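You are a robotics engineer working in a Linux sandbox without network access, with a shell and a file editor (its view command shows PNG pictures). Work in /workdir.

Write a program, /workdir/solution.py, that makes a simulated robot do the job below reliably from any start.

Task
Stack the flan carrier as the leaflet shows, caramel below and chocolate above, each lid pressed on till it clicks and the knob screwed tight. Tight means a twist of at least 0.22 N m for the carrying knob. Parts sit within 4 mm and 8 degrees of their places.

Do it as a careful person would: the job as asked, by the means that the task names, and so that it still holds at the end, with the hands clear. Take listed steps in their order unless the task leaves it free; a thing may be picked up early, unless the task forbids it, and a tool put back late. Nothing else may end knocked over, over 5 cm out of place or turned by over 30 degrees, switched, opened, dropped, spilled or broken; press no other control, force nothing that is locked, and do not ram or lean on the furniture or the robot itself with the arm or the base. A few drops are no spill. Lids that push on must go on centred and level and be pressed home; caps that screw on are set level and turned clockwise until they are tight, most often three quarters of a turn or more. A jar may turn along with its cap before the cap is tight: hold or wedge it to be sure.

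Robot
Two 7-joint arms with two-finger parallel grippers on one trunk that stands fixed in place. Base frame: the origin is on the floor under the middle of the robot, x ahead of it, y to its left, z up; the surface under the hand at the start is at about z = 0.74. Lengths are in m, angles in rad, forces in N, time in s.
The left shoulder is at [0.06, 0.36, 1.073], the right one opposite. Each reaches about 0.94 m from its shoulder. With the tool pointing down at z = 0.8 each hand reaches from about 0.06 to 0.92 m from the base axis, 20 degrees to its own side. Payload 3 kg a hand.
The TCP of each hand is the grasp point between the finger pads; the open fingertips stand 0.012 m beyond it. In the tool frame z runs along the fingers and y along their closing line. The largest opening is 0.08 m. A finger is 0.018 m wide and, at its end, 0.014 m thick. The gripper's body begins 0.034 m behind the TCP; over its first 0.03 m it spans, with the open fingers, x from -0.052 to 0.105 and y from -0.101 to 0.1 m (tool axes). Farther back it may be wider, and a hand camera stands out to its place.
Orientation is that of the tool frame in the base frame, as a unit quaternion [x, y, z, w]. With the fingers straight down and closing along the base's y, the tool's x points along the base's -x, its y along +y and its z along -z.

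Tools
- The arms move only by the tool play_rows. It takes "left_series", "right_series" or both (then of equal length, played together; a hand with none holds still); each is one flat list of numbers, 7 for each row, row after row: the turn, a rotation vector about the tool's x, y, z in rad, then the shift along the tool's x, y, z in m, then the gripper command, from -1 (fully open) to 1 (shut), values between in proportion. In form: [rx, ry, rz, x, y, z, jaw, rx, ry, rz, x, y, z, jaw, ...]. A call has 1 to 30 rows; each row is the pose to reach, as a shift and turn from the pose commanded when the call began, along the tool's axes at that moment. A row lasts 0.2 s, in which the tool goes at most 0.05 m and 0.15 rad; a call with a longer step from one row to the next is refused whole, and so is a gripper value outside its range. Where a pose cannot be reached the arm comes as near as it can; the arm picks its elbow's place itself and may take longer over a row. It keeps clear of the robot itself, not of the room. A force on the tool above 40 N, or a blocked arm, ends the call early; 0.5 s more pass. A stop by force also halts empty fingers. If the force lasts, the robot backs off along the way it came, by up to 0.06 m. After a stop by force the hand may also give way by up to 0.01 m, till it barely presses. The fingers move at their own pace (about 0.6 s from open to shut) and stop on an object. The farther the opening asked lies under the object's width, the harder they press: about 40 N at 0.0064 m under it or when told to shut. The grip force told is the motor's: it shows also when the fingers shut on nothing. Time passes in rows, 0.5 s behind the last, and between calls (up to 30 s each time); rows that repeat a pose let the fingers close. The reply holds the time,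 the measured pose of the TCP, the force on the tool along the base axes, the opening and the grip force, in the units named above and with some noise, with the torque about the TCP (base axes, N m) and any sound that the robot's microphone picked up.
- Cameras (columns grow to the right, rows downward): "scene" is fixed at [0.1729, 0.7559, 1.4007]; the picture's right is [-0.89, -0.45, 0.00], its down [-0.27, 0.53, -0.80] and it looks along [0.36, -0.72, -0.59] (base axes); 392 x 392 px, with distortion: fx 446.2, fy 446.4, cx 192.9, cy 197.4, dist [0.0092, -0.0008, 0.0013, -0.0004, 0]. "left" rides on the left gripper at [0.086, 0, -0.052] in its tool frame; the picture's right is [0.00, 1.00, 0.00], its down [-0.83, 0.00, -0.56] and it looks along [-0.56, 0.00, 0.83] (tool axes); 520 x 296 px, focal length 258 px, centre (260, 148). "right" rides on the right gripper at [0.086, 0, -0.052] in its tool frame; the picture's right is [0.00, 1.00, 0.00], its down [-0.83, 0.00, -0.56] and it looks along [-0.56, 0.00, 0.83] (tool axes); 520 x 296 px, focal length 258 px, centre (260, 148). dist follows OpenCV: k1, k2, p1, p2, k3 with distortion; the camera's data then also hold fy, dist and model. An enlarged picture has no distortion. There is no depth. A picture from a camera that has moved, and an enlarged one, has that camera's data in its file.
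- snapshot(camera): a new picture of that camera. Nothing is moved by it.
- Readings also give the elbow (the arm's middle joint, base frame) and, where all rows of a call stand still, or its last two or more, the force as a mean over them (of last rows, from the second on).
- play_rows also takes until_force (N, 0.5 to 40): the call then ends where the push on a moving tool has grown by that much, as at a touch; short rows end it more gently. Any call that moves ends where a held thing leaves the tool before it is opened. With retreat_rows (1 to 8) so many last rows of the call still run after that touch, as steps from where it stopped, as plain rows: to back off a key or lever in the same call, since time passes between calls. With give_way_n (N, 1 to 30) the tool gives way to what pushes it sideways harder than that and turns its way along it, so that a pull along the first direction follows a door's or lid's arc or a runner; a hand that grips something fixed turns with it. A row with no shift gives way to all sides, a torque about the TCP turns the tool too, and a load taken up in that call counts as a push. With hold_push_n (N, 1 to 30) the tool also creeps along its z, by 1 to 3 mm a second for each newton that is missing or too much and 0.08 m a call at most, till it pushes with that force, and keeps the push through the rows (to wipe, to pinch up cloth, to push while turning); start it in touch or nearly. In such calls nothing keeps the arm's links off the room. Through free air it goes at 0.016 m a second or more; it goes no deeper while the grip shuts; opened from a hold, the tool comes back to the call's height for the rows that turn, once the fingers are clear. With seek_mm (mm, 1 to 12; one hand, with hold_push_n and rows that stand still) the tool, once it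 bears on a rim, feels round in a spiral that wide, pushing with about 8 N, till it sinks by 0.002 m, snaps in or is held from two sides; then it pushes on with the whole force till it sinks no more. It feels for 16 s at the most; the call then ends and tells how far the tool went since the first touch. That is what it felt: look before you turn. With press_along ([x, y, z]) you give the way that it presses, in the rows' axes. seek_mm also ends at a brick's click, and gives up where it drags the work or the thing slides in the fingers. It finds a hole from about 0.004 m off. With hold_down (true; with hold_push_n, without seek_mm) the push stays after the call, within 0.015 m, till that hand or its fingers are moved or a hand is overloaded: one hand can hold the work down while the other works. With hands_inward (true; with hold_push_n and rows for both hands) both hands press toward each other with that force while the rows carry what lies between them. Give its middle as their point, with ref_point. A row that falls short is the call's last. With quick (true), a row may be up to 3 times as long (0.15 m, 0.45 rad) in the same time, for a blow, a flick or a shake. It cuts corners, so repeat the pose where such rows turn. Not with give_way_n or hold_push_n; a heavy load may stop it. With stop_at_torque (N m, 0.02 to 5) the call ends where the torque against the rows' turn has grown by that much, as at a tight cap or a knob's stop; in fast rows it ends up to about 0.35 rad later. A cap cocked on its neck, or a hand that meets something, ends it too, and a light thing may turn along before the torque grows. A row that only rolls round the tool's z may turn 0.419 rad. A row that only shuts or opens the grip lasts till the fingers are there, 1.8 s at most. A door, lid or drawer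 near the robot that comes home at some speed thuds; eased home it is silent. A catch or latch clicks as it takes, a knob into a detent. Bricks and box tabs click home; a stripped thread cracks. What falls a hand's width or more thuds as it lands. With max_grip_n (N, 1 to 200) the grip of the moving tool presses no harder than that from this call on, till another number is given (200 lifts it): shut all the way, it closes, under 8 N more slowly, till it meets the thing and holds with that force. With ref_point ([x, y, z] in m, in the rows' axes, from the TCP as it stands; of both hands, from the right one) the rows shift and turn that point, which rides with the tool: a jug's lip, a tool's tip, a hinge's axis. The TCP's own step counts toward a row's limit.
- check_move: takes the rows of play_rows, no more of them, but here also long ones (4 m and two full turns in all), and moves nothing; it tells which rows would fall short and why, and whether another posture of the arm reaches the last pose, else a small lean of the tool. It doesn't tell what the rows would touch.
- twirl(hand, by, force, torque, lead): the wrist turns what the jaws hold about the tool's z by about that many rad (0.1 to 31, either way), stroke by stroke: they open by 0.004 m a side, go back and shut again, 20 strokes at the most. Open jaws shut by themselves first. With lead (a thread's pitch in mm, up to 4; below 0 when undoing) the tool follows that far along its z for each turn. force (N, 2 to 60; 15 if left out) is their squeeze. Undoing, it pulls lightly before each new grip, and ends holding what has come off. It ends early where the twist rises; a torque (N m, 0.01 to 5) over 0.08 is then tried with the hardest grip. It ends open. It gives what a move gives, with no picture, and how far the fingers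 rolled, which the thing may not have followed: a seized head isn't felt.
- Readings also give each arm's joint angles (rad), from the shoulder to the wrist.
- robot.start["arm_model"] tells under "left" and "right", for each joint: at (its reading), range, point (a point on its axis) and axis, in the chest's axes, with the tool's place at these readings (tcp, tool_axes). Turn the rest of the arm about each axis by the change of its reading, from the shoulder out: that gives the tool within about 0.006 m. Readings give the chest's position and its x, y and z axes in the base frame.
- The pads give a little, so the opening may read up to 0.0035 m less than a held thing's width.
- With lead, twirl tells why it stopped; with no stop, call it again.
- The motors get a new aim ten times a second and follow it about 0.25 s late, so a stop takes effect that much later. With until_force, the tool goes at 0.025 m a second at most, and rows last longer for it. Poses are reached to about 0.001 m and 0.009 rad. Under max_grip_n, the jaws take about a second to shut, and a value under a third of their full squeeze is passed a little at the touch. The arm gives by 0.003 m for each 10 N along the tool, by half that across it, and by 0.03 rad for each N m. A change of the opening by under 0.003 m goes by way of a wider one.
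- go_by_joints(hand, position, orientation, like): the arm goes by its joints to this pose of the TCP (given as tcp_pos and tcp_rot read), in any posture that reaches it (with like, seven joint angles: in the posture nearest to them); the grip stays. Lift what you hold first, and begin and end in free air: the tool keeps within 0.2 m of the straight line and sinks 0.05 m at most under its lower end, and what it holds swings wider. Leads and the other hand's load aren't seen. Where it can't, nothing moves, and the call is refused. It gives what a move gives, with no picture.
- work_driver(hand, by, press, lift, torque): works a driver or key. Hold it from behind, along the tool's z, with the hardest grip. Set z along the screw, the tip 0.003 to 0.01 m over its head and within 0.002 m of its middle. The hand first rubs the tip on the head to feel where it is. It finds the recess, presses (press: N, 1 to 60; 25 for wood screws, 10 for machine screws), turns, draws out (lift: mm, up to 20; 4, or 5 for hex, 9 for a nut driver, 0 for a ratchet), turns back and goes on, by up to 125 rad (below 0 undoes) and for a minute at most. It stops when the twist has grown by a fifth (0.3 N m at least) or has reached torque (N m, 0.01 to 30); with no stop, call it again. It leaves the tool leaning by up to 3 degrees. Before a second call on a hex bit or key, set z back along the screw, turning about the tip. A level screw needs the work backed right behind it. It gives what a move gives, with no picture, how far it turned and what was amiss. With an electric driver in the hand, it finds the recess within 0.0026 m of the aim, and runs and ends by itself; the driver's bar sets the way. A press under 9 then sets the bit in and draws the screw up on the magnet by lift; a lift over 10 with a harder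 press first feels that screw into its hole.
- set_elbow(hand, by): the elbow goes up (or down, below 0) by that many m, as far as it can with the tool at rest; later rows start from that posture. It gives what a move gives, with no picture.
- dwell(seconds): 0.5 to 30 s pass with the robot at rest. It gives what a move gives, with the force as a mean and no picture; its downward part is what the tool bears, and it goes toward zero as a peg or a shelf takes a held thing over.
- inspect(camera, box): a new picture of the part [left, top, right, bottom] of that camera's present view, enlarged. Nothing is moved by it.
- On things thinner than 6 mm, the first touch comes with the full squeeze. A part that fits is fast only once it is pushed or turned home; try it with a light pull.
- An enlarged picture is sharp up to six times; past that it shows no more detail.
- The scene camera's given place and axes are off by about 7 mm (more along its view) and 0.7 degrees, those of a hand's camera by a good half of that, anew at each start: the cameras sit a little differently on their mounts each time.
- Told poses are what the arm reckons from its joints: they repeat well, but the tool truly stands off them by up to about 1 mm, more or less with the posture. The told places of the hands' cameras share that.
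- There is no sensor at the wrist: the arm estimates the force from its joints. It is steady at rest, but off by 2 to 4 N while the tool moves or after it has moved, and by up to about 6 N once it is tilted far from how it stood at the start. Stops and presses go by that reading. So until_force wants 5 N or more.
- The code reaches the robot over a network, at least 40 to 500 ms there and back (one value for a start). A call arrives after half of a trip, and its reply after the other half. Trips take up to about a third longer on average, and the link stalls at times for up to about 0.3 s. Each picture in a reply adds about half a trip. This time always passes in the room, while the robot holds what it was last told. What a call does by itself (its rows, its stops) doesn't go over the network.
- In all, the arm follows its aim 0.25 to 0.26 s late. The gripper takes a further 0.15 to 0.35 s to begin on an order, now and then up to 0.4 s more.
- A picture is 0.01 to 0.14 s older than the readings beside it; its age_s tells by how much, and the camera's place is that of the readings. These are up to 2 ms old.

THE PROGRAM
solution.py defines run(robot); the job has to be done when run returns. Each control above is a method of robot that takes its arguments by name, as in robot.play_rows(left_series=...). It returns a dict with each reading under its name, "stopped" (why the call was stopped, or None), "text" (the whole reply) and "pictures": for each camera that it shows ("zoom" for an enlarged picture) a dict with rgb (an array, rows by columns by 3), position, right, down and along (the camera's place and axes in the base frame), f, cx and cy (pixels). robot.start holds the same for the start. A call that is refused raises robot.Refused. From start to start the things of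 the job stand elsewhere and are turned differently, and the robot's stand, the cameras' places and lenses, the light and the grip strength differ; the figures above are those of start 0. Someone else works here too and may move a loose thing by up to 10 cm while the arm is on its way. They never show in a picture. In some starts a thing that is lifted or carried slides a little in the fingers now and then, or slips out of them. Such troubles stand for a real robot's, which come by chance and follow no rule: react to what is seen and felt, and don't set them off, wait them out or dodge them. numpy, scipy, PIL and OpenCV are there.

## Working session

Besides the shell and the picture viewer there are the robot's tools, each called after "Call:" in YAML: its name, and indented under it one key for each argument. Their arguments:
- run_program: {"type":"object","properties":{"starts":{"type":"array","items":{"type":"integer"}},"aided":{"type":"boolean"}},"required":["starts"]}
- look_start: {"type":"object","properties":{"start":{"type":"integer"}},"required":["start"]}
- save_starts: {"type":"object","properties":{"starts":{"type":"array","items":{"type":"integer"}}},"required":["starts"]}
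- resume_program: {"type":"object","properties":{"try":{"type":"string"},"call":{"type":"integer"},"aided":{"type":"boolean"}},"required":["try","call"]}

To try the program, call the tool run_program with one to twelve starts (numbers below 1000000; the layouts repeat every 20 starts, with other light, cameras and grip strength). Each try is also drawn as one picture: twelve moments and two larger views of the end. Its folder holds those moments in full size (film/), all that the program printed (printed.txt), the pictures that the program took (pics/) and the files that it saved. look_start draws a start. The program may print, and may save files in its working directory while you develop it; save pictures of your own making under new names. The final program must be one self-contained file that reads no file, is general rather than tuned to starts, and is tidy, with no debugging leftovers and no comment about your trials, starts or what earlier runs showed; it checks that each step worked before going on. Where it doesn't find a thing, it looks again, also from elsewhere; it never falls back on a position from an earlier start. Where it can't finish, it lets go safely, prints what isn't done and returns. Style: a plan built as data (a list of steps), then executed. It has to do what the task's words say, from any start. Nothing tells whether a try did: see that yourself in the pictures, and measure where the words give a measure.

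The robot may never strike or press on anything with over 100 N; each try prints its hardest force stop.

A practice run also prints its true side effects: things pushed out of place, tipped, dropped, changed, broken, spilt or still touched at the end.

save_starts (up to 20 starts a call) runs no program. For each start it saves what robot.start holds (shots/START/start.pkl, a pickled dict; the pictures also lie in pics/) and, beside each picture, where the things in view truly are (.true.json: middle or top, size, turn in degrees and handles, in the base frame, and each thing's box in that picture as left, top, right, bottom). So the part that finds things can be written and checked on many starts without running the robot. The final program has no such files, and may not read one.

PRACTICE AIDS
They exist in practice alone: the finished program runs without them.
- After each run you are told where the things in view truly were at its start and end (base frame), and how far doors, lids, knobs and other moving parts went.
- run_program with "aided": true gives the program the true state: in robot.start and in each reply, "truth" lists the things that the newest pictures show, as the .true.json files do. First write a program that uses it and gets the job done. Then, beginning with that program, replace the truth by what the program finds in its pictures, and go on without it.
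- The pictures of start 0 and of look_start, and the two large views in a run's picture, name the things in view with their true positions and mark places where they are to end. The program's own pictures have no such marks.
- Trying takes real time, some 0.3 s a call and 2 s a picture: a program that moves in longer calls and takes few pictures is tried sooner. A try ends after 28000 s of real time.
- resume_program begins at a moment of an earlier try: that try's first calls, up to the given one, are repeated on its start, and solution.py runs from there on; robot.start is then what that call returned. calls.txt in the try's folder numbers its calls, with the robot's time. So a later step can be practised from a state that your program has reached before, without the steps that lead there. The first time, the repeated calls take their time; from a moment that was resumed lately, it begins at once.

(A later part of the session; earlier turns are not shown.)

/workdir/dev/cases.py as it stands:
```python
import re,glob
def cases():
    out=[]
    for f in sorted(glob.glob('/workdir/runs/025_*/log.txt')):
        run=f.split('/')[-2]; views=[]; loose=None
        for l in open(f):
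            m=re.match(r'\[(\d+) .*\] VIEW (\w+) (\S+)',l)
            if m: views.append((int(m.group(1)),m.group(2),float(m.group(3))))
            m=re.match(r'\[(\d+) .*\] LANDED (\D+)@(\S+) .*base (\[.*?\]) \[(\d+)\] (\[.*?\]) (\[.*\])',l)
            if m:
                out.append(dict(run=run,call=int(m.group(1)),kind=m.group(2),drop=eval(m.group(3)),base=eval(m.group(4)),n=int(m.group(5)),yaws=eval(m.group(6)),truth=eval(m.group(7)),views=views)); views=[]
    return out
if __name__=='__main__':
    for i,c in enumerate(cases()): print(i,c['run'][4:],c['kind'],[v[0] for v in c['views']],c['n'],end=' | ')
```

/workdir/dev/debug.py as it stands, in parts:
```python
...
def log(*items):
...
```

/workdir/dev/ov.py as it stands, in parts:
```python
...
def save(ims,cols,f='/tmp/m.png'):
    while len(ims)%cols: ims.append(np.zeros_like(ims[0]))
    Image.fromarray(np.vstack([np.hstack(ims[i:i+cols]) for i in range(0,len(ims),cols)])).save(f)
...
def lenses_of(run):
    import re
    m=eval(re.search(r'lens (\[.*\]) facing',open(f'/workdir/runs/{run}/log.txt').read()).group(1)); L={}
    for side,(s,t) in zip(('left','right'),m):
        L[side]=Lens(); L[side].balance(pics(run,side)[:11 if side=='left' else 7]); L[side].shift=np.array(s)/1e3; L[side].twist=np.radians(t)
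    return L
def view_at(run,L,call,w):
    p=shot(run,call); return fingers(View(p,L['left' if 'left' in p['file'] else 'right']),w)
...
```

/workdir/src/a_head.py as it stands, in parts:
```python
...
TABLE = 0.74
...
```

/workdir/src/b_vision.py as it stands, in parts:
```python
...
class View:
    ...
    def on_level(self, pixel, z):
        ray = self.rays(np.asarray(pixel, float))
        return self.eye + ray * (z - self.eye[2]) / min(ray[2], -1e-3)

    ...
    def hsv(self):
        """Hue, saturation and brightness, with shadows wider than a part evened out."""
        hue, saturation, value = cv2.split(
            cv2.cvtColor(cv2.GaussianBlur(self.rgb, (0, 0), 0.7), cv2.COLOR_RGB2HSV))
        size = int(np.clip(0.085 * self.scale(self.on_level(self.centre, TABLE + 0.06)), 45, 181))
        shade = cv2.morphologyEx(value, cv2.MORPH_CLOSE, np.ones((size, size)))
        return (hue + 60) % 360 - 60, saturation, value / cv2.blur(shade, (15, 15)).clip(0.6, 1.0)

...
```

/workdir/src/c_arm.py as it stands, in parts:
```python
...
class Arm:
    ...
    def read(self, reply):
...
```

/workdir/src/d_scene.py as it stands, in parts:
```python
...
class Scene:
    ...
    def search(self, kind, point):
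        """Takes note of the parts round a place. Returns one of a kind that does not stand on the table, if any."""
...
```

```bash
cd /workdir && for s in 5 7 10 11; do echo "-- $s"; grep -B2 -A1 "SLIP" runs/027_start$s/log.txt | awk '/DROP/{d=1} /SLIP/{if(!d) print prev "\n" $0; d=0} {prev=$0}' | cut -c1-210; done; grep -n "search\|ASTRAY" runs/027_start0/log.txt | head -5 | cut -c1-260;  grep "search\|ASTRAY" runs/027_start11/log.txt | sed -n 5,10p | cut -c1-260
```

```text
-- 5
[239 501 939]    ! right [0.5978, 0.0726, 0.9379] ['heard: thud, thud', 'stopped in row 12 (right hand): the held thing left the tool; the commanded pose is now the measured one']
[239 501 939] SLIP right long spacer@0.5977,0.0732,0.9017 s1.00 [0.5978, 0.0726, 0.9379] stopped in row 12 (right hand): the held thing left the tool; the commanded pose is now the measured one
-- 7
[609 1446 1936]    ! left [0.4364, 0.3515, 0.9407] ['stopped in row 9 (left hand): the held thing left the tool; the commanded pose is now the measured one']
[609 1446 1936] SLIP left rack@0.4364,0.3514,0.9204 s0.82 y-20.7 [0.4364, 0.3515, 0.9407] stopped in row 9 (left hand): the held thing left the tool; the commanded pose is now the measured one
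[672 1587 2223]    ! left [0.5448, 0.334, 0.9666] ['stopped in row 7 (left hand): the held thing left the tool; the commanded pose is now the measured one']
[672 1587 2223] SLIP left caramel cup@0.5452,0.3337,0.9303 s1.00 [0.5448, 0.334, 0.9666] stopped in row 7 (left hand): the held thing left the tool; the commanded pose is now the measured one
[700 1641 2299]    ! left [0.5495, 0.3302, 0.9714] ['stopped in row 7 (left hand): the held thing left the tool; the commanded pose is now the measured one']
[700 1641 2299] SLIP left caramel cup@0.5498,0.3302,0.9355 s0.94 [0.5495, 0.3302, 0.9714] stopped in row 7 (left hand): the held thing left the tool; the commanded pose is now the measured one
[722 1689 2373]    ! left [0.5641, 0.162, 0.8961] ['heard: thud', 'stopped in row 15 (left hand): the held thing left the tool; the commanded pose is now the measured one']
[722 1689 2373] SLIP left caramel cup@0.5637,0.1616,0.8591 s1.00 [0.5641, 0.162, 0.8961] stopped in row 15 (left hand): the held thing left the tool; the commanded pose is now the measured one
-- 10
[138 286 458]    ! right [0.634, 0.026, 0.9708] ['stopped in row 8 (right hand): the held thing left the tool; the commanded pose is now the measured one']
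[138 286 458] SLIP right caramel cup@0.6325,0.0275,0.9334 s0.76 [0.634, 0.026, 0.9708] stopped in row 8 (right hand): the held thing left the tool; the commanded pose is now the measured one
[495 1171 1894]    ! left [0.6085, 0.0381, 0.939] ['heard: thud', 'stopped in row 11 (left hand): the held thing left the tool; the commanded pose is now the measured one']
[495 1171 1894] SLIP left red lid@0.6083,0.0390,0.9156 s0.98 [0.6085, 0.0381, 0.939] stopped in row 11 (left hand): the held thing left the tool; the commanded pose is now the measured one
-- 11
[159 256 415]    ! right [0.5912, 0.1342, 0.8949] ['heard: thud']
[159 256 415] SLIP right short spacer@0.5907,0.1332,0.8774 s0.43 T(-3.3,0.2,-8.6)tilt2 [0.5912, 0.1342, 0.8949] None
29:[74 155 275] ASTRAY rack@0.5727,0.1138,0.9199 s0.79 y-4.2 [('flan carrier base', [0.59, 0.08, 0.808], 0), ('short spacer', [0.59, 0.08, 0.758], 0), ('caramel flan cup', [0.605, 0.239, 0.76], 0), ('chocolate flan cup', [0.455, 0.169, 0.76], 0), ('chocolate f
41:[95 196 382] search 4 [0.5727, 0.1138, 0.9199] [[0.5607, 0.1538, 0.762], [0.5847, 0.0858, 0.77], [0.4887, 0.1618, 0.75]] rack@0.5614,0.1528,0.7528 s0.93 y-12.8 T(0.7,-2.7,12.8)y16.0tilt13 13
201:[297 611 1035] ASTRAY chocolate cup@0.6595,0.1745,0.9335 s0.84 [('flan carrier base', [0.589, 0.08, 0.808], 0), ('short spacer', [0.589, 0.081, 0.758], 0), ('cup rack', [0.595, 0.069, 0.779], 0), ('caramel flan cup', [0.615, 0.122, 0.772], 0), ('caramel fl
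203:[308 632 1078] search 4 [0.6595, 0.1745, 0.9335] [[0.7315, 0.1265, 0.758], [0.7515, 0.1505, 0.85]] None None
224:[334 698 1185] search 4 [0.466, 0.0574, 0.74] [] None None
[388 739 1124] ASTRAY long spacer@0.5896,0.1329,0.9005 s0.95 T(-1.4,0.9,0.5)tilt1 [('flan carrier base', [0.59, 0.131, 0.808], 0), ('short spacer', [0.59, 0.131, 0.758], 180), ('cup rack', [0.578, 0.129, 0.779], 0), ('caramel flan cup', [0.608, 0.176, 0.772], 
[418 800 1216] ASTRAY chocolate cup@0.6054,0.1749,0.9326 s1.00 [('flan carrier base', [0.59, 0.131, 0.808], 0), ('short spacer', [0.59, 0.131, 0.758], 180), ('cup rack', [0.578, 0.129, 0.779], 0), ('caramel flan cup', [0.608, 0.176, 0.772], 0), ('caramel flan 
[437 837 1277] search 4 [0.6054, 0.1749, 0.9326] [[0.6134, 0.0109, 0.75]] None None
[502 979 1531] search 4 [0.6714, 0.2593, 0.74] [] None None
[513 1007 1586] search 4 [0.68, 0.25, 0.74] [[0.76, 0.078, 0.854], [0.7, 0.138, 0.894], [0.636, 0.058, 0.798]] None None
[524 1049 1635] search 4 [0.68, 0.5, 0.74] [] None None
```

```bash
cd /workdir && cat dev/show2.py; awk '$1>296 && $1<=308 && /snapshot/{print $1}' runs/027_start0/calls.txt | tr '\n' ' '; echo; awk '$1>417 && $1<=438 && /snapshot/{print $1}' runs/027_start11/calls.txt | tr '\n' ' '
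```

```text
import sys; sys.path.insert(0,'/workdir/dev')
exec(open('/workdir/dev/ov.py').read())
cols=int(sys.argv[1]); ims=[]
for rc in sys.argv[2:]:
    run,c=rc.split(':'); p=shot(run,int(c)); im=np.ascontiguousarray(np.array(p['rgb'])[::-1,::-1,:3]); cv2.putText(im,rc,(5,20),0,0.6,(255,0,0),2); ims.append(im)
save(ims,cols)
299 301 303 305 308 
420 422 424 426 428 430 432 434 437 
```

```bash
cd /workdir && python dev/show2.py 2 027_start0:301 027_start0:303 027_start0:305 027_start0:308 027_start11:430 027_start11:432 027_start11:434 027_start11:437
```

```text
(no output)
```

View /tmp/m.png

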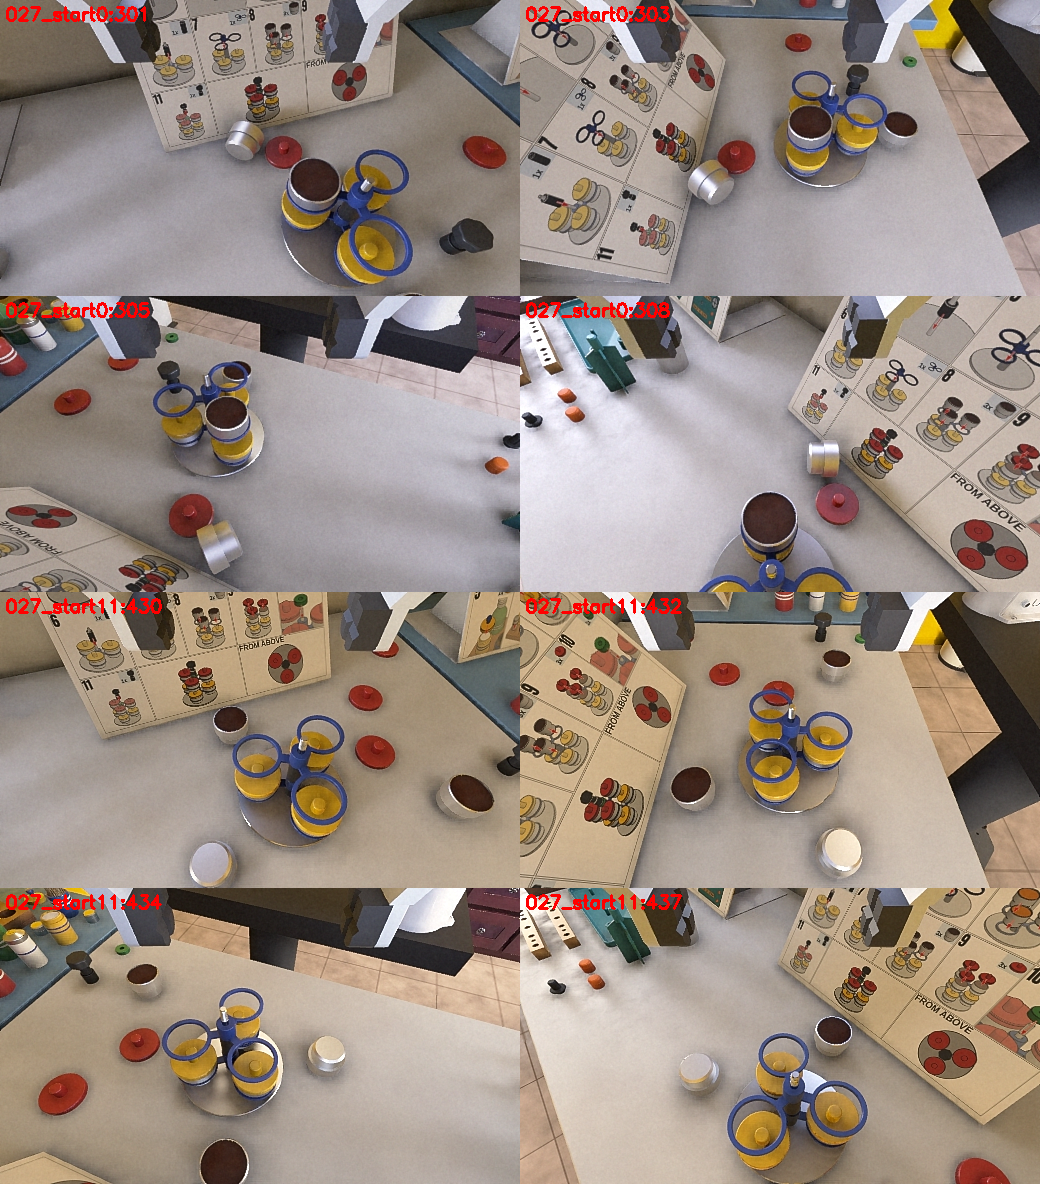

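```bash
cd /workdir && for s in 1 3; do grep -B24 -A9 "TROUBLE the chocolate cup would not" runs/027_start$s/log.txt | grep -v "seen\|new\|load" | cut -c1-215; echo; done;  grep -B16 -A8 "TROUBLE the short spacer would not" runs/027_start11/log.txt | grep -v "seen\|new" | cut -c1-170
```

```text
[437 960 1616] level chocolate cup@0.7160,0.2695 s0.80 T(-0.0,0.5,0.0) d(-0.9,0.7,0.0)
[442 965 1641] held chocolate cup@0.7162,0.2712 s0.86 T(0.2,1.2,0.0) d(0.2,1.7,0.0) [-0.5, 1.0, 36.8] 0.0529
[444 969 1661] tier 1 rack@0.5652,0.1209,0.8300 s0.81 y21.0 T(1.5,1.3,2.0)y51.0tilt1 d(-1.5,2.7,0.0) dy-141.7 base@0.5651,0.1208 s0.84 T(1.1,0.8,0.0) d(-1.6,2.6,0.0)
[446 973 1684] tier 1 rack@0.5651,0.1200,0.8300 s0.97 y55.8 T(1.4,0.1,2.0)y-34.0tilt1 d(-0.0,-0.7,0.0) dy-85.2 base@0.5650,0.1189 s0.81 T(1.0,-1.1,0.0) d(-0.1,-1.9,0.0)
[449 982 1724] tier 1 rack@0.5652,0.1199,0.8300 s0.86 y50.1 T(0.7,-0.4,2.0)y-39.0tilt1 d(0.2,1.1,0.0) dy-5.7 base@0.5649,0.1199 s0.64 T(-0.1,-0.1,0.0) d(-0.1,1.1,0.0)
[455 992 1773] insert (0, 0) [0.5, 0.4, 23.8] [1.2, 1.1, 0.0]
[464 1002 1821] insert (0.0015, 0) [0.8, -0.7, 24.0] [0.5, 0.0, 0.1]
[473 1012 1848] insert (-0.0015, 0) [-1.2, 0.5, 23.9] [1.2, 0.1, -0.8]
[480 1020 1866] insert (0, 0.0015) [1.5, 1.1, 24.2] [0.6, -1.6, -0.2]
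[487 1028 1885] insert (0, -0.0015) [-1.0, -1.4, 24.2] [-0.4, -0.9, -0.9]
[494 1036 1905] insert (0.003, 0) [2.1, -2.0, 24.1] [0.8, -0.5, 0.1]
[503 1046 1925] insert (-0.003, 0) [-2.3, 1.4, 24.7] [0.8, -0.2, 0.2]
[505 1047 1928] TROUBLE the chocolate cup would not go on
[505 1047 1928] == seat chocolate cup 2
[507 1049 1932] tier 1 rack@0.5654,0.1202,0.8300 s0.92 y21.1 T(1.2,0.9,1.0)y-69.0tilt1 d(0.5,0.3,0.0) dy-29.0 base@0.5659,0.1205 s0.64 T(0.9,0.5,0.0) d(1.0,0.6,0.0)
[509 1052 1938] tier 1 rack@0.5655,0.1201,0.8300 s0.90 y21.5 T(1.3,0.8,1.0)y-69.0tilt1 d(-0.4,-0.5,0.0) dy0.4 base@0.5658,0.1199 s0.68 T(0.8,-0.1,0.0) d(-0.1,-0.6,0.0)
[512 1061 1951] insert (0, 0) [-0.1, 0.3, 4.2] [-0.2, -0.6, 0.1]
[515 1065 1958] tier 1 rack@0.5657,0.1202,0.8300 s0.91 y21.2 T(1.5,0.9,1.0)y-69.0 d(-0.2,0.3,0.0) dy-0.2 base@0.5653,0.1201 s0.53 T(0.3,0.1,0.0) d(-0.5,0.2,0.0)

[286 529 885] == seat chocolate cup 2
[286 529 885] grip left chocolate cup@0.7220,0.2722 s8.66 T(-2.0,1.2,0.0) yaw -23 tilt 0 room 0.021
[288 533 890] hover chocolate cup@0.7222,0.2719 s1.00 T(-1.8,0.9,0.0) d(0.2,-0.3,0.0)
[290 538 898] level chocolate cup@0.7212,0.2724 s0.84 T(-2.8,1.4,0.0) d(-1.0,0.5,0.0)
[293 542 904] held chocolate cup@0.7204,0.2728 s0.84 T(-3.6,1.8,0.0) d(-0.7,0.4,0.0) [1.1, 0.5, 36.9] 0.053
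[295 545 912] tier 1 rack@0.5960,0.1795,0.8300 s0.89 y-1.3 T(-1.0,0.9,4.0)y-92.0tilt3 d(-0.1,0.7,0.0) dy0.1 base@0.5950,0.1800 s0.70 T(-2.0,1.0,0.0) d(-1.1,1.2,0.0)
[300 554 936] insert (0, 0) [0.2, 1.6, 19.5] [-3.0, 1.6, 0.3]
[307 562 966] insert (0.0015, 0) [1.9, -0.5, 24.3] [-0.4, -1.6, 0.2]
[316 571 990] insert (-0.0015, 0) [-0.4, 0.3, 24.4] [0.0, -1.9, 1.0]
[323 578 1008] insert (0, 0.0015) [0.9, 0.8, 24.8] [1.1, -0.8, 2.4]
[330 585 1029] insert (0, -0.0015) [0.0, -1.7, 25.0] [0.7, -1.4, 2.1]
[337 592 1049] insert (0.003, 0) [3.1, -0.9, 25.1] [-0.5, -2.2, 0.6]
[344 600 1066] insert (-0.003, 0) [-2.1, 1.3, 25.1] [-0.6, -1.3, 0.3]
[346 601 1070] TROUBLE the chocolate cup would not go on
[346 601 1070] == seat chocolate cup 2
[348 603 1074] tier 1 rack@0.5949,0.1802,0.8300 s0.92 y-24.2 T(-1.0,1.3,1.0)y-115.0tilt1 d(-0.1,0.3,0.0) dy-22.9 base@0.5949,0.1800 s0.61 T(-2.1,1.0,0.0) d(-0.1,0.1,0.0)
[350 606 1080] tier 1 rack@0.5947,0.1801,0.8300 s0.88 y-24.3 T(-1.1,1.2,1.0)y-115.0tilt1 d(-0.2,0.1,0.0) dy-0.0 base@0.5951,0.1800 s0.61 T(-1.9,1.0,0.0) d(0.2,0.0,0.0)
[353 614 1099] insert (0, 0) [0.3, 1.4, 5.2] [0.3, -1.1, 0.6]
[356 618 1106] tier 1 rack@0.5947,0.1799,0.8300 s0.92 y-23.9 T(-1.2,0.8,0.0)y-114.0 d(-0.3,-0.1,0.0) dy0.3 base@0.5958,0.1798 s0.46 T(-1.2,0.8,0.0) d(0.8,-0.3,0.0)

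[55 124 204] load short spacer@0.5890,0.1288,0.9030 s0.42 T(-5.0,-2.2,0.0) d(0.0,0.0,-0.1) was 0.38 0.0184
[55 124 204] base base@0.5882,0.1314 s0.86 T(-1.8,1.4,0.0) d(0.2,1.2,0.0)
[60 132 217] insert (0, 0) [0.1, 0.1, 46.0] [-1.5, -1.2, -1.9]
[62 133 219] load short spacer@0.5889,0.1321,0.8867 s0.43 T(-5.1,-1.9,0.7)tilt2 d(0.0,0.0,0.1) was 0.42 0.018
[68 142 232] insert (0.0015, 0) [2.0, 1.3, 46.1] [-2.2, -0.7, -1.0]
[70 143 236] load short spacer@0.5900,0.1325,0.8869 s0.45 T(-5.0,-2.5,-0.1)tilt2 d(0.0,0.0,-0.0) was 0.43 0.018
[77 153 252] insert (-0.0015, 0) [-1.1, -0.9, 46.1] [-1.0, 1.0, -0.1]
[79 154 255] load short spacer@0.5874,0.1310,0.8868 s0.48 T(-4.6,-2.0,0.8)tilt2 d(0.0,0.0,0.2) was 0.45 0.018
[85 164 270] insert (0, 0.0015) [-0.2, 1.1, 46.4] [-0.7, 0.6, -2.2]
[87 165 273] load short spacer@0.5881,0.1330,0.8864 s0.43 T(-4.9,-2.0,0.4)tilt2 d(0.0,0.0,-0.0) was 0.48 0.018
[92 173 287] insert (0, -0.0015) [0.6, -1.2, 46.2] [-1.5, -0.4, -0.9]
[94 174 290] load short spacer@0.5888,0.1307,0.8865 s0.43 T(-5.2,-2.3,0.5)tilt2 d(0.0,0.0,-0.1) was 0.43 0.018
[99 182 302] insert (0.003, 0) [2.8, 1.8, 46.3] [-1.7, 0.3, -0.5]
[101 183 305] load short spacer@0.5914,0.1334,0.8872 s0.36 T(-4.6,-1.6,0.2)tilt2 d(0.0,0.0,0.0) was 0.43 0.018
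[108 193 319] insert (-0.003, 0) [-2.2, -0.6, 46.3] [-1.2, 0.6, -2.3]
[110 194 321] load short spacer@0.5859,0.1305,0.8868 s0.43 T(-5.1,-2.5,0.8)tilt2 d(0.0,0.0,0.3) was 0.36 0.018
[110 194 321] TROUBLE the short spacer would not go on
[110 194 321] == thread short spacer None
[112 196 325] load short spacer@0.5876,0.1320,0.9013 s0.48 T(-5.4,-2.0,-0.7)tilt2 d(0.0,0.0,-0.9) was 0.43 0.018
[112 196 325] base base@0.5881,0.1317 s0.84 T(-1.9,1.7,0.0) d(-0.1,0.3,0.0)
[118 206 337] insert (0, 0) [0.9, 0.4, 46.1] [-0.9, -0.4, -2.2]
[120 207 339] load short spacer@0.5886,0.1332,0.8867 s0.43 T(-4.4,-1.8,-0.3)tilt2 d(0.0,0.0,0.3) was 0.48 0.018
[127 217 351] insert (0.0015, 0) [1.2, 1.1, 46.2] [-1.0, 1.0, -0.2]
[129 218 354] load short spacer@0.5897,0.1327,0.8871 s0.39 T(-5.3,-2.3,0.1)tilt2 d(0.0,0.0,0.3) was 0.43 0.018
[133 224 364] insert (-0.0015, 0) [-0.9, -0.0, 46.8] [-2.0, -1.7, -1.1]
```

```bash
cd /workdir && sed -n 4,13p runs/027_start11/log.txt | cut -c1-170; cat runs/02[467]_*/log.txt | awk '/==/{k=$5" "$6" "$7} /insert/{p=$5" "$6; last[k]=p; if(p!="(0, 0)") n[k]++; else m[k]++} END{for(k in m) print k, m[k], n[k]+0}'; grep -h "\] held" runs/02[467]_*/log.txt | awk '{for(i=1;i<=NF;i++) if($i ~ /^s[01]\./){s=substr($i,2); if(s<0.6) print}}' | cut -c1-140; python dev/show2.py 2 027_start11:44 027_start11:47 027_start11:52 027_start11:55
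```

```text
[42 73 154] == thread short spacer None
[42 73 155] grip right short spacer@0.5312,-0.0186 s5.13 T(-1.8,0.4,0.0) yaw 51 tilt 0 room 0.016
[45 107 183] hover short spacer@0.5314,-0.0174 s1.00 T(-1.6,1.6,0.0) d(0.2,1.2,0.0)
[45 107 185]    new short spacer@0.5314,-0.0174 s0.68 T(-1.6,1.6,0.0)
[45 107 185]    seen short spacer@0.5314,-0.0174 s1.00 T(-1.6,1.6,0.0) cover 0.68
[48 114 192] level short spacer@0.5284,-0.0209 s0.38 T(-4.6,-1.9,0.0) d(-3.1,-3.5,0.0)
[53 120 198] held short spacer@0.5302,-0.0211 s0.17 T(-0.8,-4.1,0.0) d(1.8,-0.2,0.0) [0.9, -0.8, 17.8] 0.0184
[55 124 204] load short spacer@0.5890,0.1288,0.9030 s0.42 T(-5.0,-2.2,0.0) d(0.0,0.0,-0.1) was 0.38 0.0184
[55 124 204] base base@0.5882,0.1314 s0.86 T(-1.8,1.4,0.0) d(0.2,1.2,0.0)
[60 132 217] insert (0, 0) [0.1, 0.1, 46.0] [-1.5, -1.2, -1.9]
seat chocolate cup 68 16
seat caramel cup 74 6
press red lid 66 0
thread rack None 46 4
thread long spacer 22 8
press yellow lid 79 0
thread short spacer 32 42
screw knob None 9 2
thread washer None 21 4
start knob None 10 0
[242 503 791] held rack@0.8529,0.5741 s0.56 y-45.4 T(-0.2,-0.5,0.0)y-15.0 d(0.3,-0.3,0.0) dy0.2 [4.6, -0.5, 21.5] 0.0211
[349 650 1046] held red lid@0.7236,0.0732 s0.45 d(-0.4,1.8,0.0) [-2.9, -0.3, 23.1] 0.0151
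[414 789 1026] held rack@0.4112,0.3760 s0.54 y-27.6 T(0.6,-1.0,0.0)y2.0 d(0.5,-0.5,0.0) dy0.1 [3.3, -0.0, 20.7] 0.0201
[373 1012 1999] held rack@0.8522,0.5741 s0.50 y-45.2 T(-0.9,-0.5,0.0)y-15.0 d(-0.0,-0.7,0.0) dy0.5 [8.3, -0.3, 21.8] 0.0211
[595 1222 2267] held washer@0.4122,-0.2042 s0.58 T(2.2,-1.2,0.0) d(1.1,-1.8,0.0) [0.0, -0.9, 13.7] 0.026
[53 120 198] held short spacer@0.5302,-0.0211 s0.17 T(-0.8,-4.1,0.0) d(1.8,-0.2,0.0) [0.9, -0.8, 17.8] 0.0184
[201 360 542] held short spacer@0.6401,0.2498 s0.00 T(-2.9,0.8,0.0)tilt180 d(0.0,0.0,0.0) [0.1, 0.5, 18.1] 0.0181
[186 428 584] held short spacer@0.5086,-0.0593 s0.45 T(1.6,-0.3,3.0)tilt91 d(0.4,0.6,0.0) [-0.3, 0.6, 17.7] 0.0198
[176 396 550] held short spacer@0.7022,0.1353 s0.53 T(-4.8,-0.7,4.0)tilt90 d(5.1,-0.5,0.0) [-4.6, -0.8, 17.8] 0.0197
[328 592 963] held red lid@0.8189,-0.1445 s0.56 T(-1.1,-1.5,0.0) d(-1.0,1.4,0.0) [8.8, -0.4, 25.6] 0.0146
```

View /tmp/m.png

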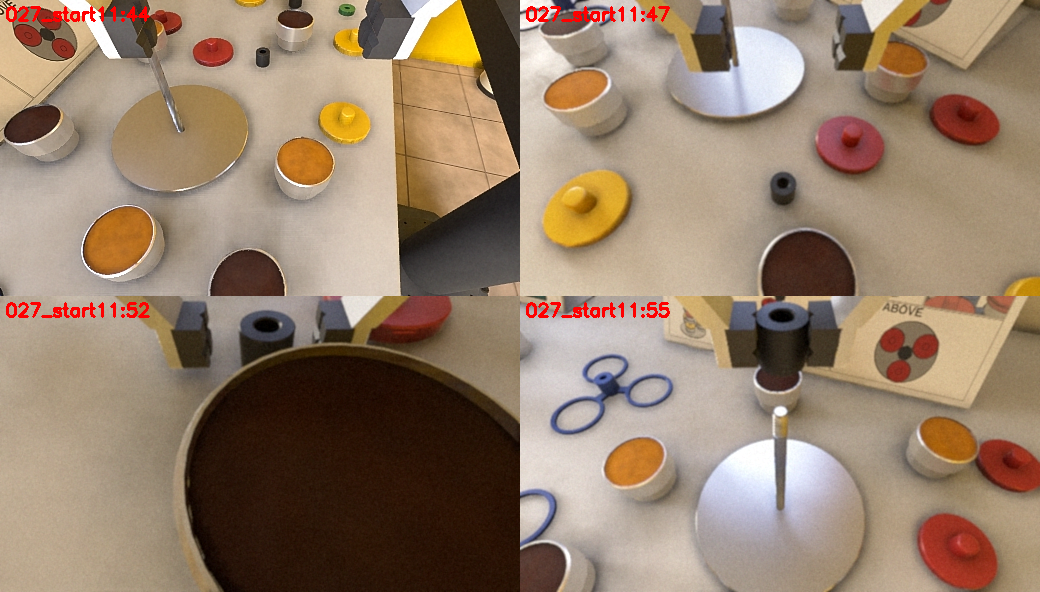

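```bash
cd /workdir && for f in runs/02[1-7]_*/log.txt; do awk -v f=$f '/==/{if(n>1) print f,k,s; k=$5" "$6; n=0; s=""} /insert/{n++; match($0,/\[[-0-9.]+, [-0-9.]+, [-0-9.]+\]/); t=substr($0,RSTART,RLENGTH); split(t,a,","); s=s" "a[3]} END{if(n>1) print f,k,s}' $f; done | tr -d ']' | cut -c6-130; grep -h "\] level" runs/02[467]_*/log.txt | awk '{for(i=1;i<=NF;i++) if($i ~ /^s[01]\./){s=substr($i,2); if(s<0.62) print}}' | cut -c1-120
```

```text
024_start29/log.txt seat chocolate   19.5  19.9  4.5
024_start33/log.txt thread rack   47.8  48.5  -0.5
024_start33/log.txt seat caramel   18.4  18.8  4.1
024_start35/log.txt thread rack   42.7  45.3  -0.3
024_start35/log.txt screw knob   14.6  16.1  6.9
024_start36/log.txt thread short   46.3  46.8  0.9
024_start36/log.txt seat caramel   17.7  19.2  3.4
024_start36/log.txt seat caramel   18.9  19.6  5.1
024_start36/log.txt thread long   64.2  64.7  1.1
025_start40/log.txt seat caramel   21.1  19.7  5.0
025_start40/log.txt seat caramel   22.7  22.8  22.9  22.9  23.0  22.9  22.8
025_start40/log.txt seat caramel   22.9  22.7  23.0  22.9  23.0  23.1  23.1
025_start40/log.txt seat caramel   23.2  23.1  23.2  23.2  23.3  23.1  23.3
025_start41/log.txt seat chocolate   20.1  22.9  6.6
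025_start44/log.txt seat chocolate   21.5  22.9  4.5
025_start54/log.txt press red   11.1  6.9
025_start56/log.txt thread rack   47.2  48.5  -0.3
025_start57/log.txt press red   11.2  3.7
025_start59/log.txt seat chocolate   19.0  20.5  4.0
025_start59/log.txt press red   9.6  9.9  10.2  10.1  10.8  10.7  11.2
026_start14/log.txt thread washer   16.3  17.8  0.8
027_start1/log.txt seat chocolate   23.8  24.0  23.9  24.2  24.2  24.1  24.7
027_start11/log.txt thread short   46.0  46.1  46.1  46.4  46.2  46.3  46.3
027_start11/log.txt thread short   46.1  46.2  46.8  47.0  47.0
027_start11/log.txt thread short   46.2  46.9  -0.2
027_start3/log.txt seat chocolate   19.5  24.3  24.4  24.8  25.0  25.1  25.1
027_start4/log.txt thread short   45.2  49.2  48.3  48.9  48.8  50.4  48.7
027_start4/log.txt thread short   45.4  45.4  45.2  45.8  45.9  46.0  45.1
027_start4/log.txt thread short   45.4  45.4  46.9  46.2  45.5  45.5  46.8
027_start4/log.txt thread short   45.2  45.5  45.2  45.7  46.1  45.5  46.5
027_start7/log.txt thread short   46.1  47.5  1.1
027_start7/log.txt thread long   64.2  63.1  62.5  63.2  63.0  63.1  -0.8
027_start7/log.txt seat chocolate   19.2  20.1  3.8
027_start9/log.txt thread short   44.5  45.2  0.7
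027_start9/log.txt thread washer   16.6  17.5  -0.1
[119 257 514] level caramel cup@0.8114,-0.0771 s0.38 T(-9.6,-1.1,0.0) d(-7.7,0.3,0.0)
[240 501 788] level rack@0.8527,0.5744 s0.60 y-45.6 T(-0.4,-0.2,0.0)y-15.0 d(-0.4,-0.2,0.0) dy-0.1
[397 750 1186] level red lid@0.7213,0.1277 s0.58 T(1.3,-0.3,0.0) d(1.8,1.0,0.0)
[48 103 244] level short spacer@0.5306,-0.0234 s0.28 T(-2.4,-4.4,0.0) d(-1.9,-2.8,0.0)
[48 106 248] level short spacer@0.5117,-0.2226 s0.00 d(0.0,0.0,0.0)
[123 244 447] level caramel cup@0.3600,0.2791 s0.00 d(0.0,0.0,0.0)
[65 135 319] level rack@0.5803,0.3743 s0.05 y-32.0 d(-3.2,-7.2,0.0) dy0.2
[74 158 350] level rack@0.4111,0.3759 s0.60 y-19.6 T(1.1,-0.9,0.0)y10.0 d(-0.5,-0.1,0.0) dy0.1
[158 315 538] level rack@0.4126,0.3773 s0.60 y-20.2 T(1.7,-0.5,0.0)y10.0 d(-0.7,0.8,0.0) dy0.1
[206 407 630] level rack@0.4120,0.3774 s0.55 y-27.5 T(1.4,-0.6,0.0)y2.0 d(-0.8,0.6,0.0) dy0.1
[221 433 659] level rack@0.4108,0.3763 s0.58 y-27.6 T(1.2,-0.7,0.0)y2.0 d(-0.3,0.0,0.0) dy0.2
[254 498 723] level rack@0.4123,0.3775 s0.57 y-27.8 T(0.8,-0.5,0.0)y2.0 d(-1.0,0.5,0.0) dy0.2
[317 614 839] level rack@0.4126,0.3769 s0.60 y-27.5 T(1.0,-1.1,0.0)y2.0 d(-1.0,0.5,0.0) dy0.2
[395 758 992] level rack@0.4110,0.3764 s0.57 y-27.7 T(0.5,-0.6,0.0)y2.0 d(-0.6,0.1,0.0) dy0.2
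[409 784 1021] level rack@0.4107,0.3765 s0.58 y-27.7 T(1.1,-0.5,0.0)y2.0 d(-0.8,0.1,0.0) dy0.2
[443 849 1100] level rack@0.4124,0.3776 s0.55 y-27.2 T(0.8,-0.4,0.0)y2.0 d(-0.6,0.7,0.0) dy0.2
[370 1009 1994] level rack@0.8523,0.5748 s0.57 y-45.7 T(-0.8,0.2,0.0)y-15.0 d(-0.2,0.0,0.0) dy-0.1
[47 90 113] level short spacer@0.3920,0.0910 s0.00 d(0.0,0.0,0.0)
[101 195 242] level rack@0.4049,0.4840 s0.60 y52.9 T(-2.3,-0.6,0.0)y-37.0 d(-0.0,-0.2,0.0) dy-0.0
[149 274 368] level yellow lid@0.6278,-0.1422 s0.00 d(0.0,0.0,0.0)
[261 550 834] level yellow lid@0.6867,-0.0977 s0.00 d(0.0,0.0,0.0)
[591 1219 2260] level washer@0.4111,-0.2024 s0.58 T(2.1,-0.4,0.0) d(0.5,0.2,0.0)
[48 114 192] level short spacer@0.5284,-0.0209 s0.38 T(-4.6,-1.9,0.0) d(-3.1,-3.5,0.0)
[198 357 538] level short spacer@0.6401,0.2498 s0.46 T(-2.9,-0.2,0.0)tilt180 d(-1.5,0.4,0.0)
[929 2654 5398] level knob@0.6361,0.0769 s0.17 d(1.2,-1.0,0.0)
[79 177 309] level short spacer@0.4667,0.4784 s0.32 d(3.3,0.1,0.0)
[111 251 390] level short spacer@0.4388,0.1274 s0.32 d(-1.7,-3.1,0.0)
[144 332 483] level short spacer@0.4568,0.0026 s0.45 d(0.2,-0.3,0.0)
[181 423 578] level short spacer@0.5082,-0.0599 s0.49 T(1.2,1.1,4.0)tilt90 d(3.5,1.3,0.0)
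[406 885 1537] level red lid@0.5476,-0.1277 s0.00 d(0.0,0.0,0.0)
[441 992 1715] level red lid@0.6415,-0.1256 s0.52 T(1.5,-0.6,0.0) d(0.1,-1.1,0.0)
[105 232 354] level rack@0.4342,0.3575 s0.11 y8.0 d(-2.5,2.5,0.0) dy4.8
[93 205 333] level short spacer@0.3662,0.5773 s0.35 d(2.6,1.0,0.0)
[129 294 445] level short spacer@0.4606,0.0575 s0.38 d(2.9,-2.5,0.0)
[171 391 544] level short spacer@0.6971,0.1358 s0.38 T(-5.9,2.8,4.0)tilt90 d(-4.0,1.9,0.0)
[196 433 608] level short spacer@0.4365,0.1695 s0.49 T(-0.5,0.5,4.0)tilt90 d(1.5,0.6,0.0)
[234 526 734] level short spacer@0.4288,0.0510 s0.28 d(2.4,-1.2,0.0)
[267 613 848] level short spacer@0.4346,0.0246 s0.53 d(0.9,0.1,0.0)
[312 726 979] level short spacer@0.4565,0.0578 s0.34 d(2.6,1.8,0.0)
[349 814 1082] level short spacer@0.4446,0.0517 s0.29 d(-3.0,-4.7,0.0)
[380 896 1177] level short spacer@0.4387,0.0609 s0.38 d(1.1,1.4,0.0)
[420 996 1298] level short spacer@0.4566,-0.0078 s0.36 d(6.0,-2.5,0.0)
[466 1110 1432] level short spacer@0.4341,0.1691 s0.40 T(-1.9,1.1,4.0)tilt90 d(0.7,0.7,0.0)
[502 1197 1543] level short spacer@0.4536,-0.0353 s0.38 d(2.5,0.5,0.0)
[437 981 1607] level long spacer@0.4638,0.0858 s0.16 T(-4.2,-7.2,4.0)tilt90 d(-3.0,-7.3,0.0)
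```

```bash
cd /workdir && cat > /tmp/b.py <<'E'
import re,glob,collections,numpy as np
D=collections.defaultdict(list)
for f in glob.glob('/workdir/runs/02[4-7]_*/log.txt'):
    L=open(f).read().splitlines()
    for a,b,c in zip(L,L[1:],L[2:]):
        m=re.search(r'\] load ([a-z ]+)@([-\d.]+),([-\d.]+),([-\d.]+) s([\d.]+).*?T\(([-\d.]+),([-\d.]+),([-\d.]+)\)',a)
        n=re.search(r'base@([-\d.]+),([-\d.]+) s[\d.]+ T\(([-\d.]+),([-\d.]+)',b)
        if m and n and a.split()[0]==b.split()[0] and float(m[5])>0.6 and m[1] in('short spacer','long spacer','rack','washer','knob'):
            D[m[1]].append((float(m[6])-float(n[3]),float(m[7])-float(n[4]),float(m[8]),float(m[6]),float(n[3])))
for k,v in D.items():
    v=np.array(v); print(k,len(v),'mean',v.mean(0).round(2),'sd',v.std(0).round(2))
E
python /tmp/b.py
```

```text
short spacer 38 mean [ 0.41  0.1   0.04 -0.15 -0.56] sd [0.68 0.49 0.49 1.54 1.15]
rack 64 mean [ 0.08  0.13  0.14 -0.27 -0.35] sd [0.65 0.51 0.55 1.05 0.98]
long spacer 34 mean [ 0.66  0.11  0.23  0.43 -0.23] sd [0.92 0.47 0.69 1.76 1.24]
washer 14 mean [0.24 0.14 0.01 0.53 0.29] sd [0.64 0.68 0.41 1.33 1.21]
```

```bash
cd /workdir && for f in runs/024_start3[356] runs/026_start14 runs/027_start9 runs/024_start29; do grep -B5 -A1 "insert (0.0015, 0)" $f/log.txt | grep "load\|base\|insert" | sed -E 's/@[-0-9.,]+//g; s/ d\([^)]*\)//g; s/^\[[0-9 ]+\] //' | cut -c1-110; echo; done
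```

```text
load rack s0.52 y-0.0 T(-1.2,0.9,1.0)y30.0tilt1 dy-0.2 was 0.63 0.0218
base base s0.71 T(-0.3,1.3,0.0)
insert (0, 0) [0.7, -0.5, 47.8] [0.6, -0.8, -0.5]
insert (0.0015, 0) [1.3, 1.0, 48.5] [0.6, -1.4, 1.8]
insert (-0.0015, 0) [-0.6, -1.6, -0.5] [-0.2, 0.1, -0.1]
load caramel cup s0.93 T(-1.0,1.6,0.4) was 0.93 0.0529
tier 0 rack s0.93 y-0.6 T(-0.1,2.0,0.0)y30.0 dy-0.1 base s0.72 T(-1.8,2.0,0.0)
insert (0, 0) [-0.2, 0.3, 18.4] [-0.7, -0.1, 1.7]
insert (0.0015, 0) [1.0, -0.3, 18.8] [-3.6, -1.9, 0.9]
insert (-0.0015, 0) [-1.3, -1.0, 4.1] [-1.3, -0.7, 1.1]

load rack s0.57 y0.0 T(-2.7,-1.1,0.6)y-90.0tilt1 dy0.0 was 0.66 0.0201
tier 0 rack s0.88 y0.2 T(-1.2,-0.2,0.0)y-89.0 dy-0.0 base s0.62 T(-0.7,-0.6,0.0)
insert (0, 0) [0.1, -0.1, 42.7] [0.5, 1.2, -0.5]
insert (0.0015, 0) [1.8, 1.0, 45.3] [-1.9, 0.8, -0.2]
insert (-0.0015, 0) [-1.2, -0.5, -0.3] [0.3, 1.9, -0.8]
load knob s0.80 was 0.89 0.0363
tier 1 rack s0.88 y-12.2 T(-2.2,0.5,1.0)y-102.0 dy-0.1 base s0.74 T(-2.1,0.9,0.0)
insert (0, 0) [0.2, -0.5, 14.6] [-0.1, -0.2, -1.5]
insert (0.0015, 0) [1.4, 1.5, 16.1] [0.7, 0.2, -0.6]
insert (-0.0015, 0) [-0.6, -1.7, 6.9] [0.9, -3.6, -0.4]

load short spacer s1.00 T(-3.2,0.3,0.1)tilt1 was 0.87 0.0179
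base base s0.76 T(-2.0,0.7,0.0)
insert (0, 0) [-0.5, 0.1, 46.3] [0.8, -0.7, 0.5]
insert (0.0015, 0) [1.0, 0.7, 46.8] [0.5, -0.9, 0.8]
insert (-0.0015, 0) [-1.1, -0.6, 0.9] [2.3, -0.3, 1.7]
load caramel cup s0.86 T(-1.4,0.8,0.3)tilt1 was 0.86 0.0531
tier 0 rack s0.91 y0.8 T(-1.2,-0.6,0.0)y151.0 dy0.0 base s0.65 T(-1.6,-0.7,0.0)
insert (0, 0) [-0.2, 0.5, 17.7] [-1.9, -0.6, 0.0]
insert (0.0015, 0) [1.6, -0.3, 19.2] [-2.2, 1.9, 0.4]
insert (-0.0015, 0) [-1.3, 0.9, 3.4] [-1.2, 0.0, -0.3]
load caramel cup s0.89 T(-4.3,0.2,0.4) was 0.88 0.0531
tier 0 rack s0.86 y-2.5 T(-3.2,2.3,4.0)y149.0tilt3 dy-0.6 base s0.67 T(-3.4,1.0,0.0)
insert (0, 0) [-0.5, -0.7, 18.9] [1.1, -1.6, 2.1]
insert (0.0015, 0) [1.0, -0.0, 19.6] [-0.9, -1.6, 2.5]
insert (-0.0015, 0) [-1.2, -0.4, 5.1] [1.0, -0.3, 1.4]
load long spacer s1.00 T(-2.9,0.3,0.6)tilt1 was 1.00 0.0192
tier 0 rack s0.87 y-1.0 T(-1.6,0.6,0.0)y149.0 dy-0.2 base s0.73 T(-2.4,1.0,0.0)
insert (0, 0) [0.1, 0.1, 64.2] [1.4, -0.5, 0.6]
insert (0.0015, 0) [1.1, 0.7, 64.7] [1.8, -0.3, 0.8]
insert (-0.0015, 0) [-1.0, -0.7, 1.1] [5.5, 0.8, 1.7]

load washer s0.92 T(0.8,-0.0,-0.1) was 1.00 0.0251
tier 1 rack s0.86 y6.1 T(0.4,-0.0,0.0)y36.0 dy0.3 base s0.55 T(1.3,-1.3,0.0)
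insert (0, 0) [-0.2, 0.7, 16.3] [0.8, 0.4, -0.7]
load washer s0.92 T(0.2,-0.3,0.6) was 0.92 0.0251
insert (0.0015, 0) [1.4, -0.1, 17.8] [1.4, 1.7, -1.6]
load washer s0.96 T(-0.0,0.3,-0.2) was 0.92 0.0251

load short spacer s1.00 T(-3.0,0.2,0.7)tilt1 was 1.00 0.0182
base base s0.84 T(-1.9,0.7,0.0)
insert (0, 0) [0.1, -0.0, 44.5] [-0.3, 1.2, 1.1]
load short spacer s1.00 T(-2.6,0.0,0.5)tilt1 was 1.00 0.018
insert (0.0015, 0) [0.8, 0.4, 45.2] [0.6, 1.0, 0.3]
load short spacer s1.00 T(-2.2,0.1,0.5)tilt1 was 1.00 0.018
load washer s0.54 T(-2.3,0.9,0.5)tilt1 was 0.79 0.0257
tier 1 rack s0.86 y-57.9 T(-1.0,-0.0,0.0)y-148.0 dy0.0 base s0.68 T(-0.9,0.5,0.0)
insert (0, 0) [-0.0, 0.5, 16.6] [-0.6, 0.5, 0.2]
load washer s0.58 T(-2.1,0.3,1.6)tilt3 was 0.54 0.0254
insert (0.0015, 0) [1.5, 0.9, 17.5] [1.5, 1.4, -0.3]
load washer s0.58 T(-1.3,0.2,0.9)tilt3 was 0.58 0.0254

load chocolate cup s0.83 T(-2.7,-0.7,0.4)tilt1 was 0.79 0.0531
tier 1 rack s0.87 y7.0 T(-1.4,-1.1,5.0)y156.0tilt3 dy0.2 base s0.70 T(-1.5,-1.2,0.0)
insert (0, 0) [-0.6, 0.9, 19.5] [-0.5, 2.7, 1.1]
insert (0.0015, 0) [0.9, 1.2, 19.9] [-1.3, 1.4, 2.5]
insert (-0.0015, 0) [-1.1, 0.8, 4.5] [0.8, -0.8, 1.4]
```

```bash
cd /workdir && cat > /tmp/t.py <<'E'
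exec(open('/workdir/dev/ov.py').read())
from cases import cases
C=cases(); c=C[56]; print(c['run'],c['views'],c['truth'])
def steel(self):
    scale=self.scale(self.on_level(self.centre,TABLE+0.02))
    smooth=cv2.GaussianBlur(self.rgb,(0,0),1.2)
    slope=np.hypot(cv2.Sobel(smooth,cv2.CV_32F,1,0),cv2.Sobel(smooth,cv2.CV_32F,0,1)).mean(2)/8
    edges=np.uint8(slope>max(0.009,3*np.percentile(slope,25)))
    disc=lambda m: cv2.getStructuringElement(cv2.MORPH_ELLIPSE,(int(m*scale)|1,)*2)
    a=cv2.morphologyEx(edges,cv2.MORPH_CLOSE,disc(0.04))
    a&=self.hsv[1]<0.45
    return edges,cv2.morphologyEx(a,cv2.MORPH_OPEN,disc(0.02))
ims=[]
for run,calls in (('027_start0',(301,303)),('027_start11',(430,432,437)),(c['run'],[c['views'][0][0]])):
    L=lenses_of(run)
    for k in calls:
        v=view_at(run,L,k,0.07); e,m=steel(v)
        im=(v.rgb*150).clip(0,255).astype(np.uint8); im[m>0,2]=255; im[e>0,1]=255
        ims.append(im[::-1,::-1])
save(ims,2)
E
python /tmp/t.py
```

```text
025_start57 [(107, 'left', 0.066), (109, 'left', 0.066), (111, 'left', 0.066)] [('caramel flan cup', (0.516, 0.227, 0.766), 77)]
```

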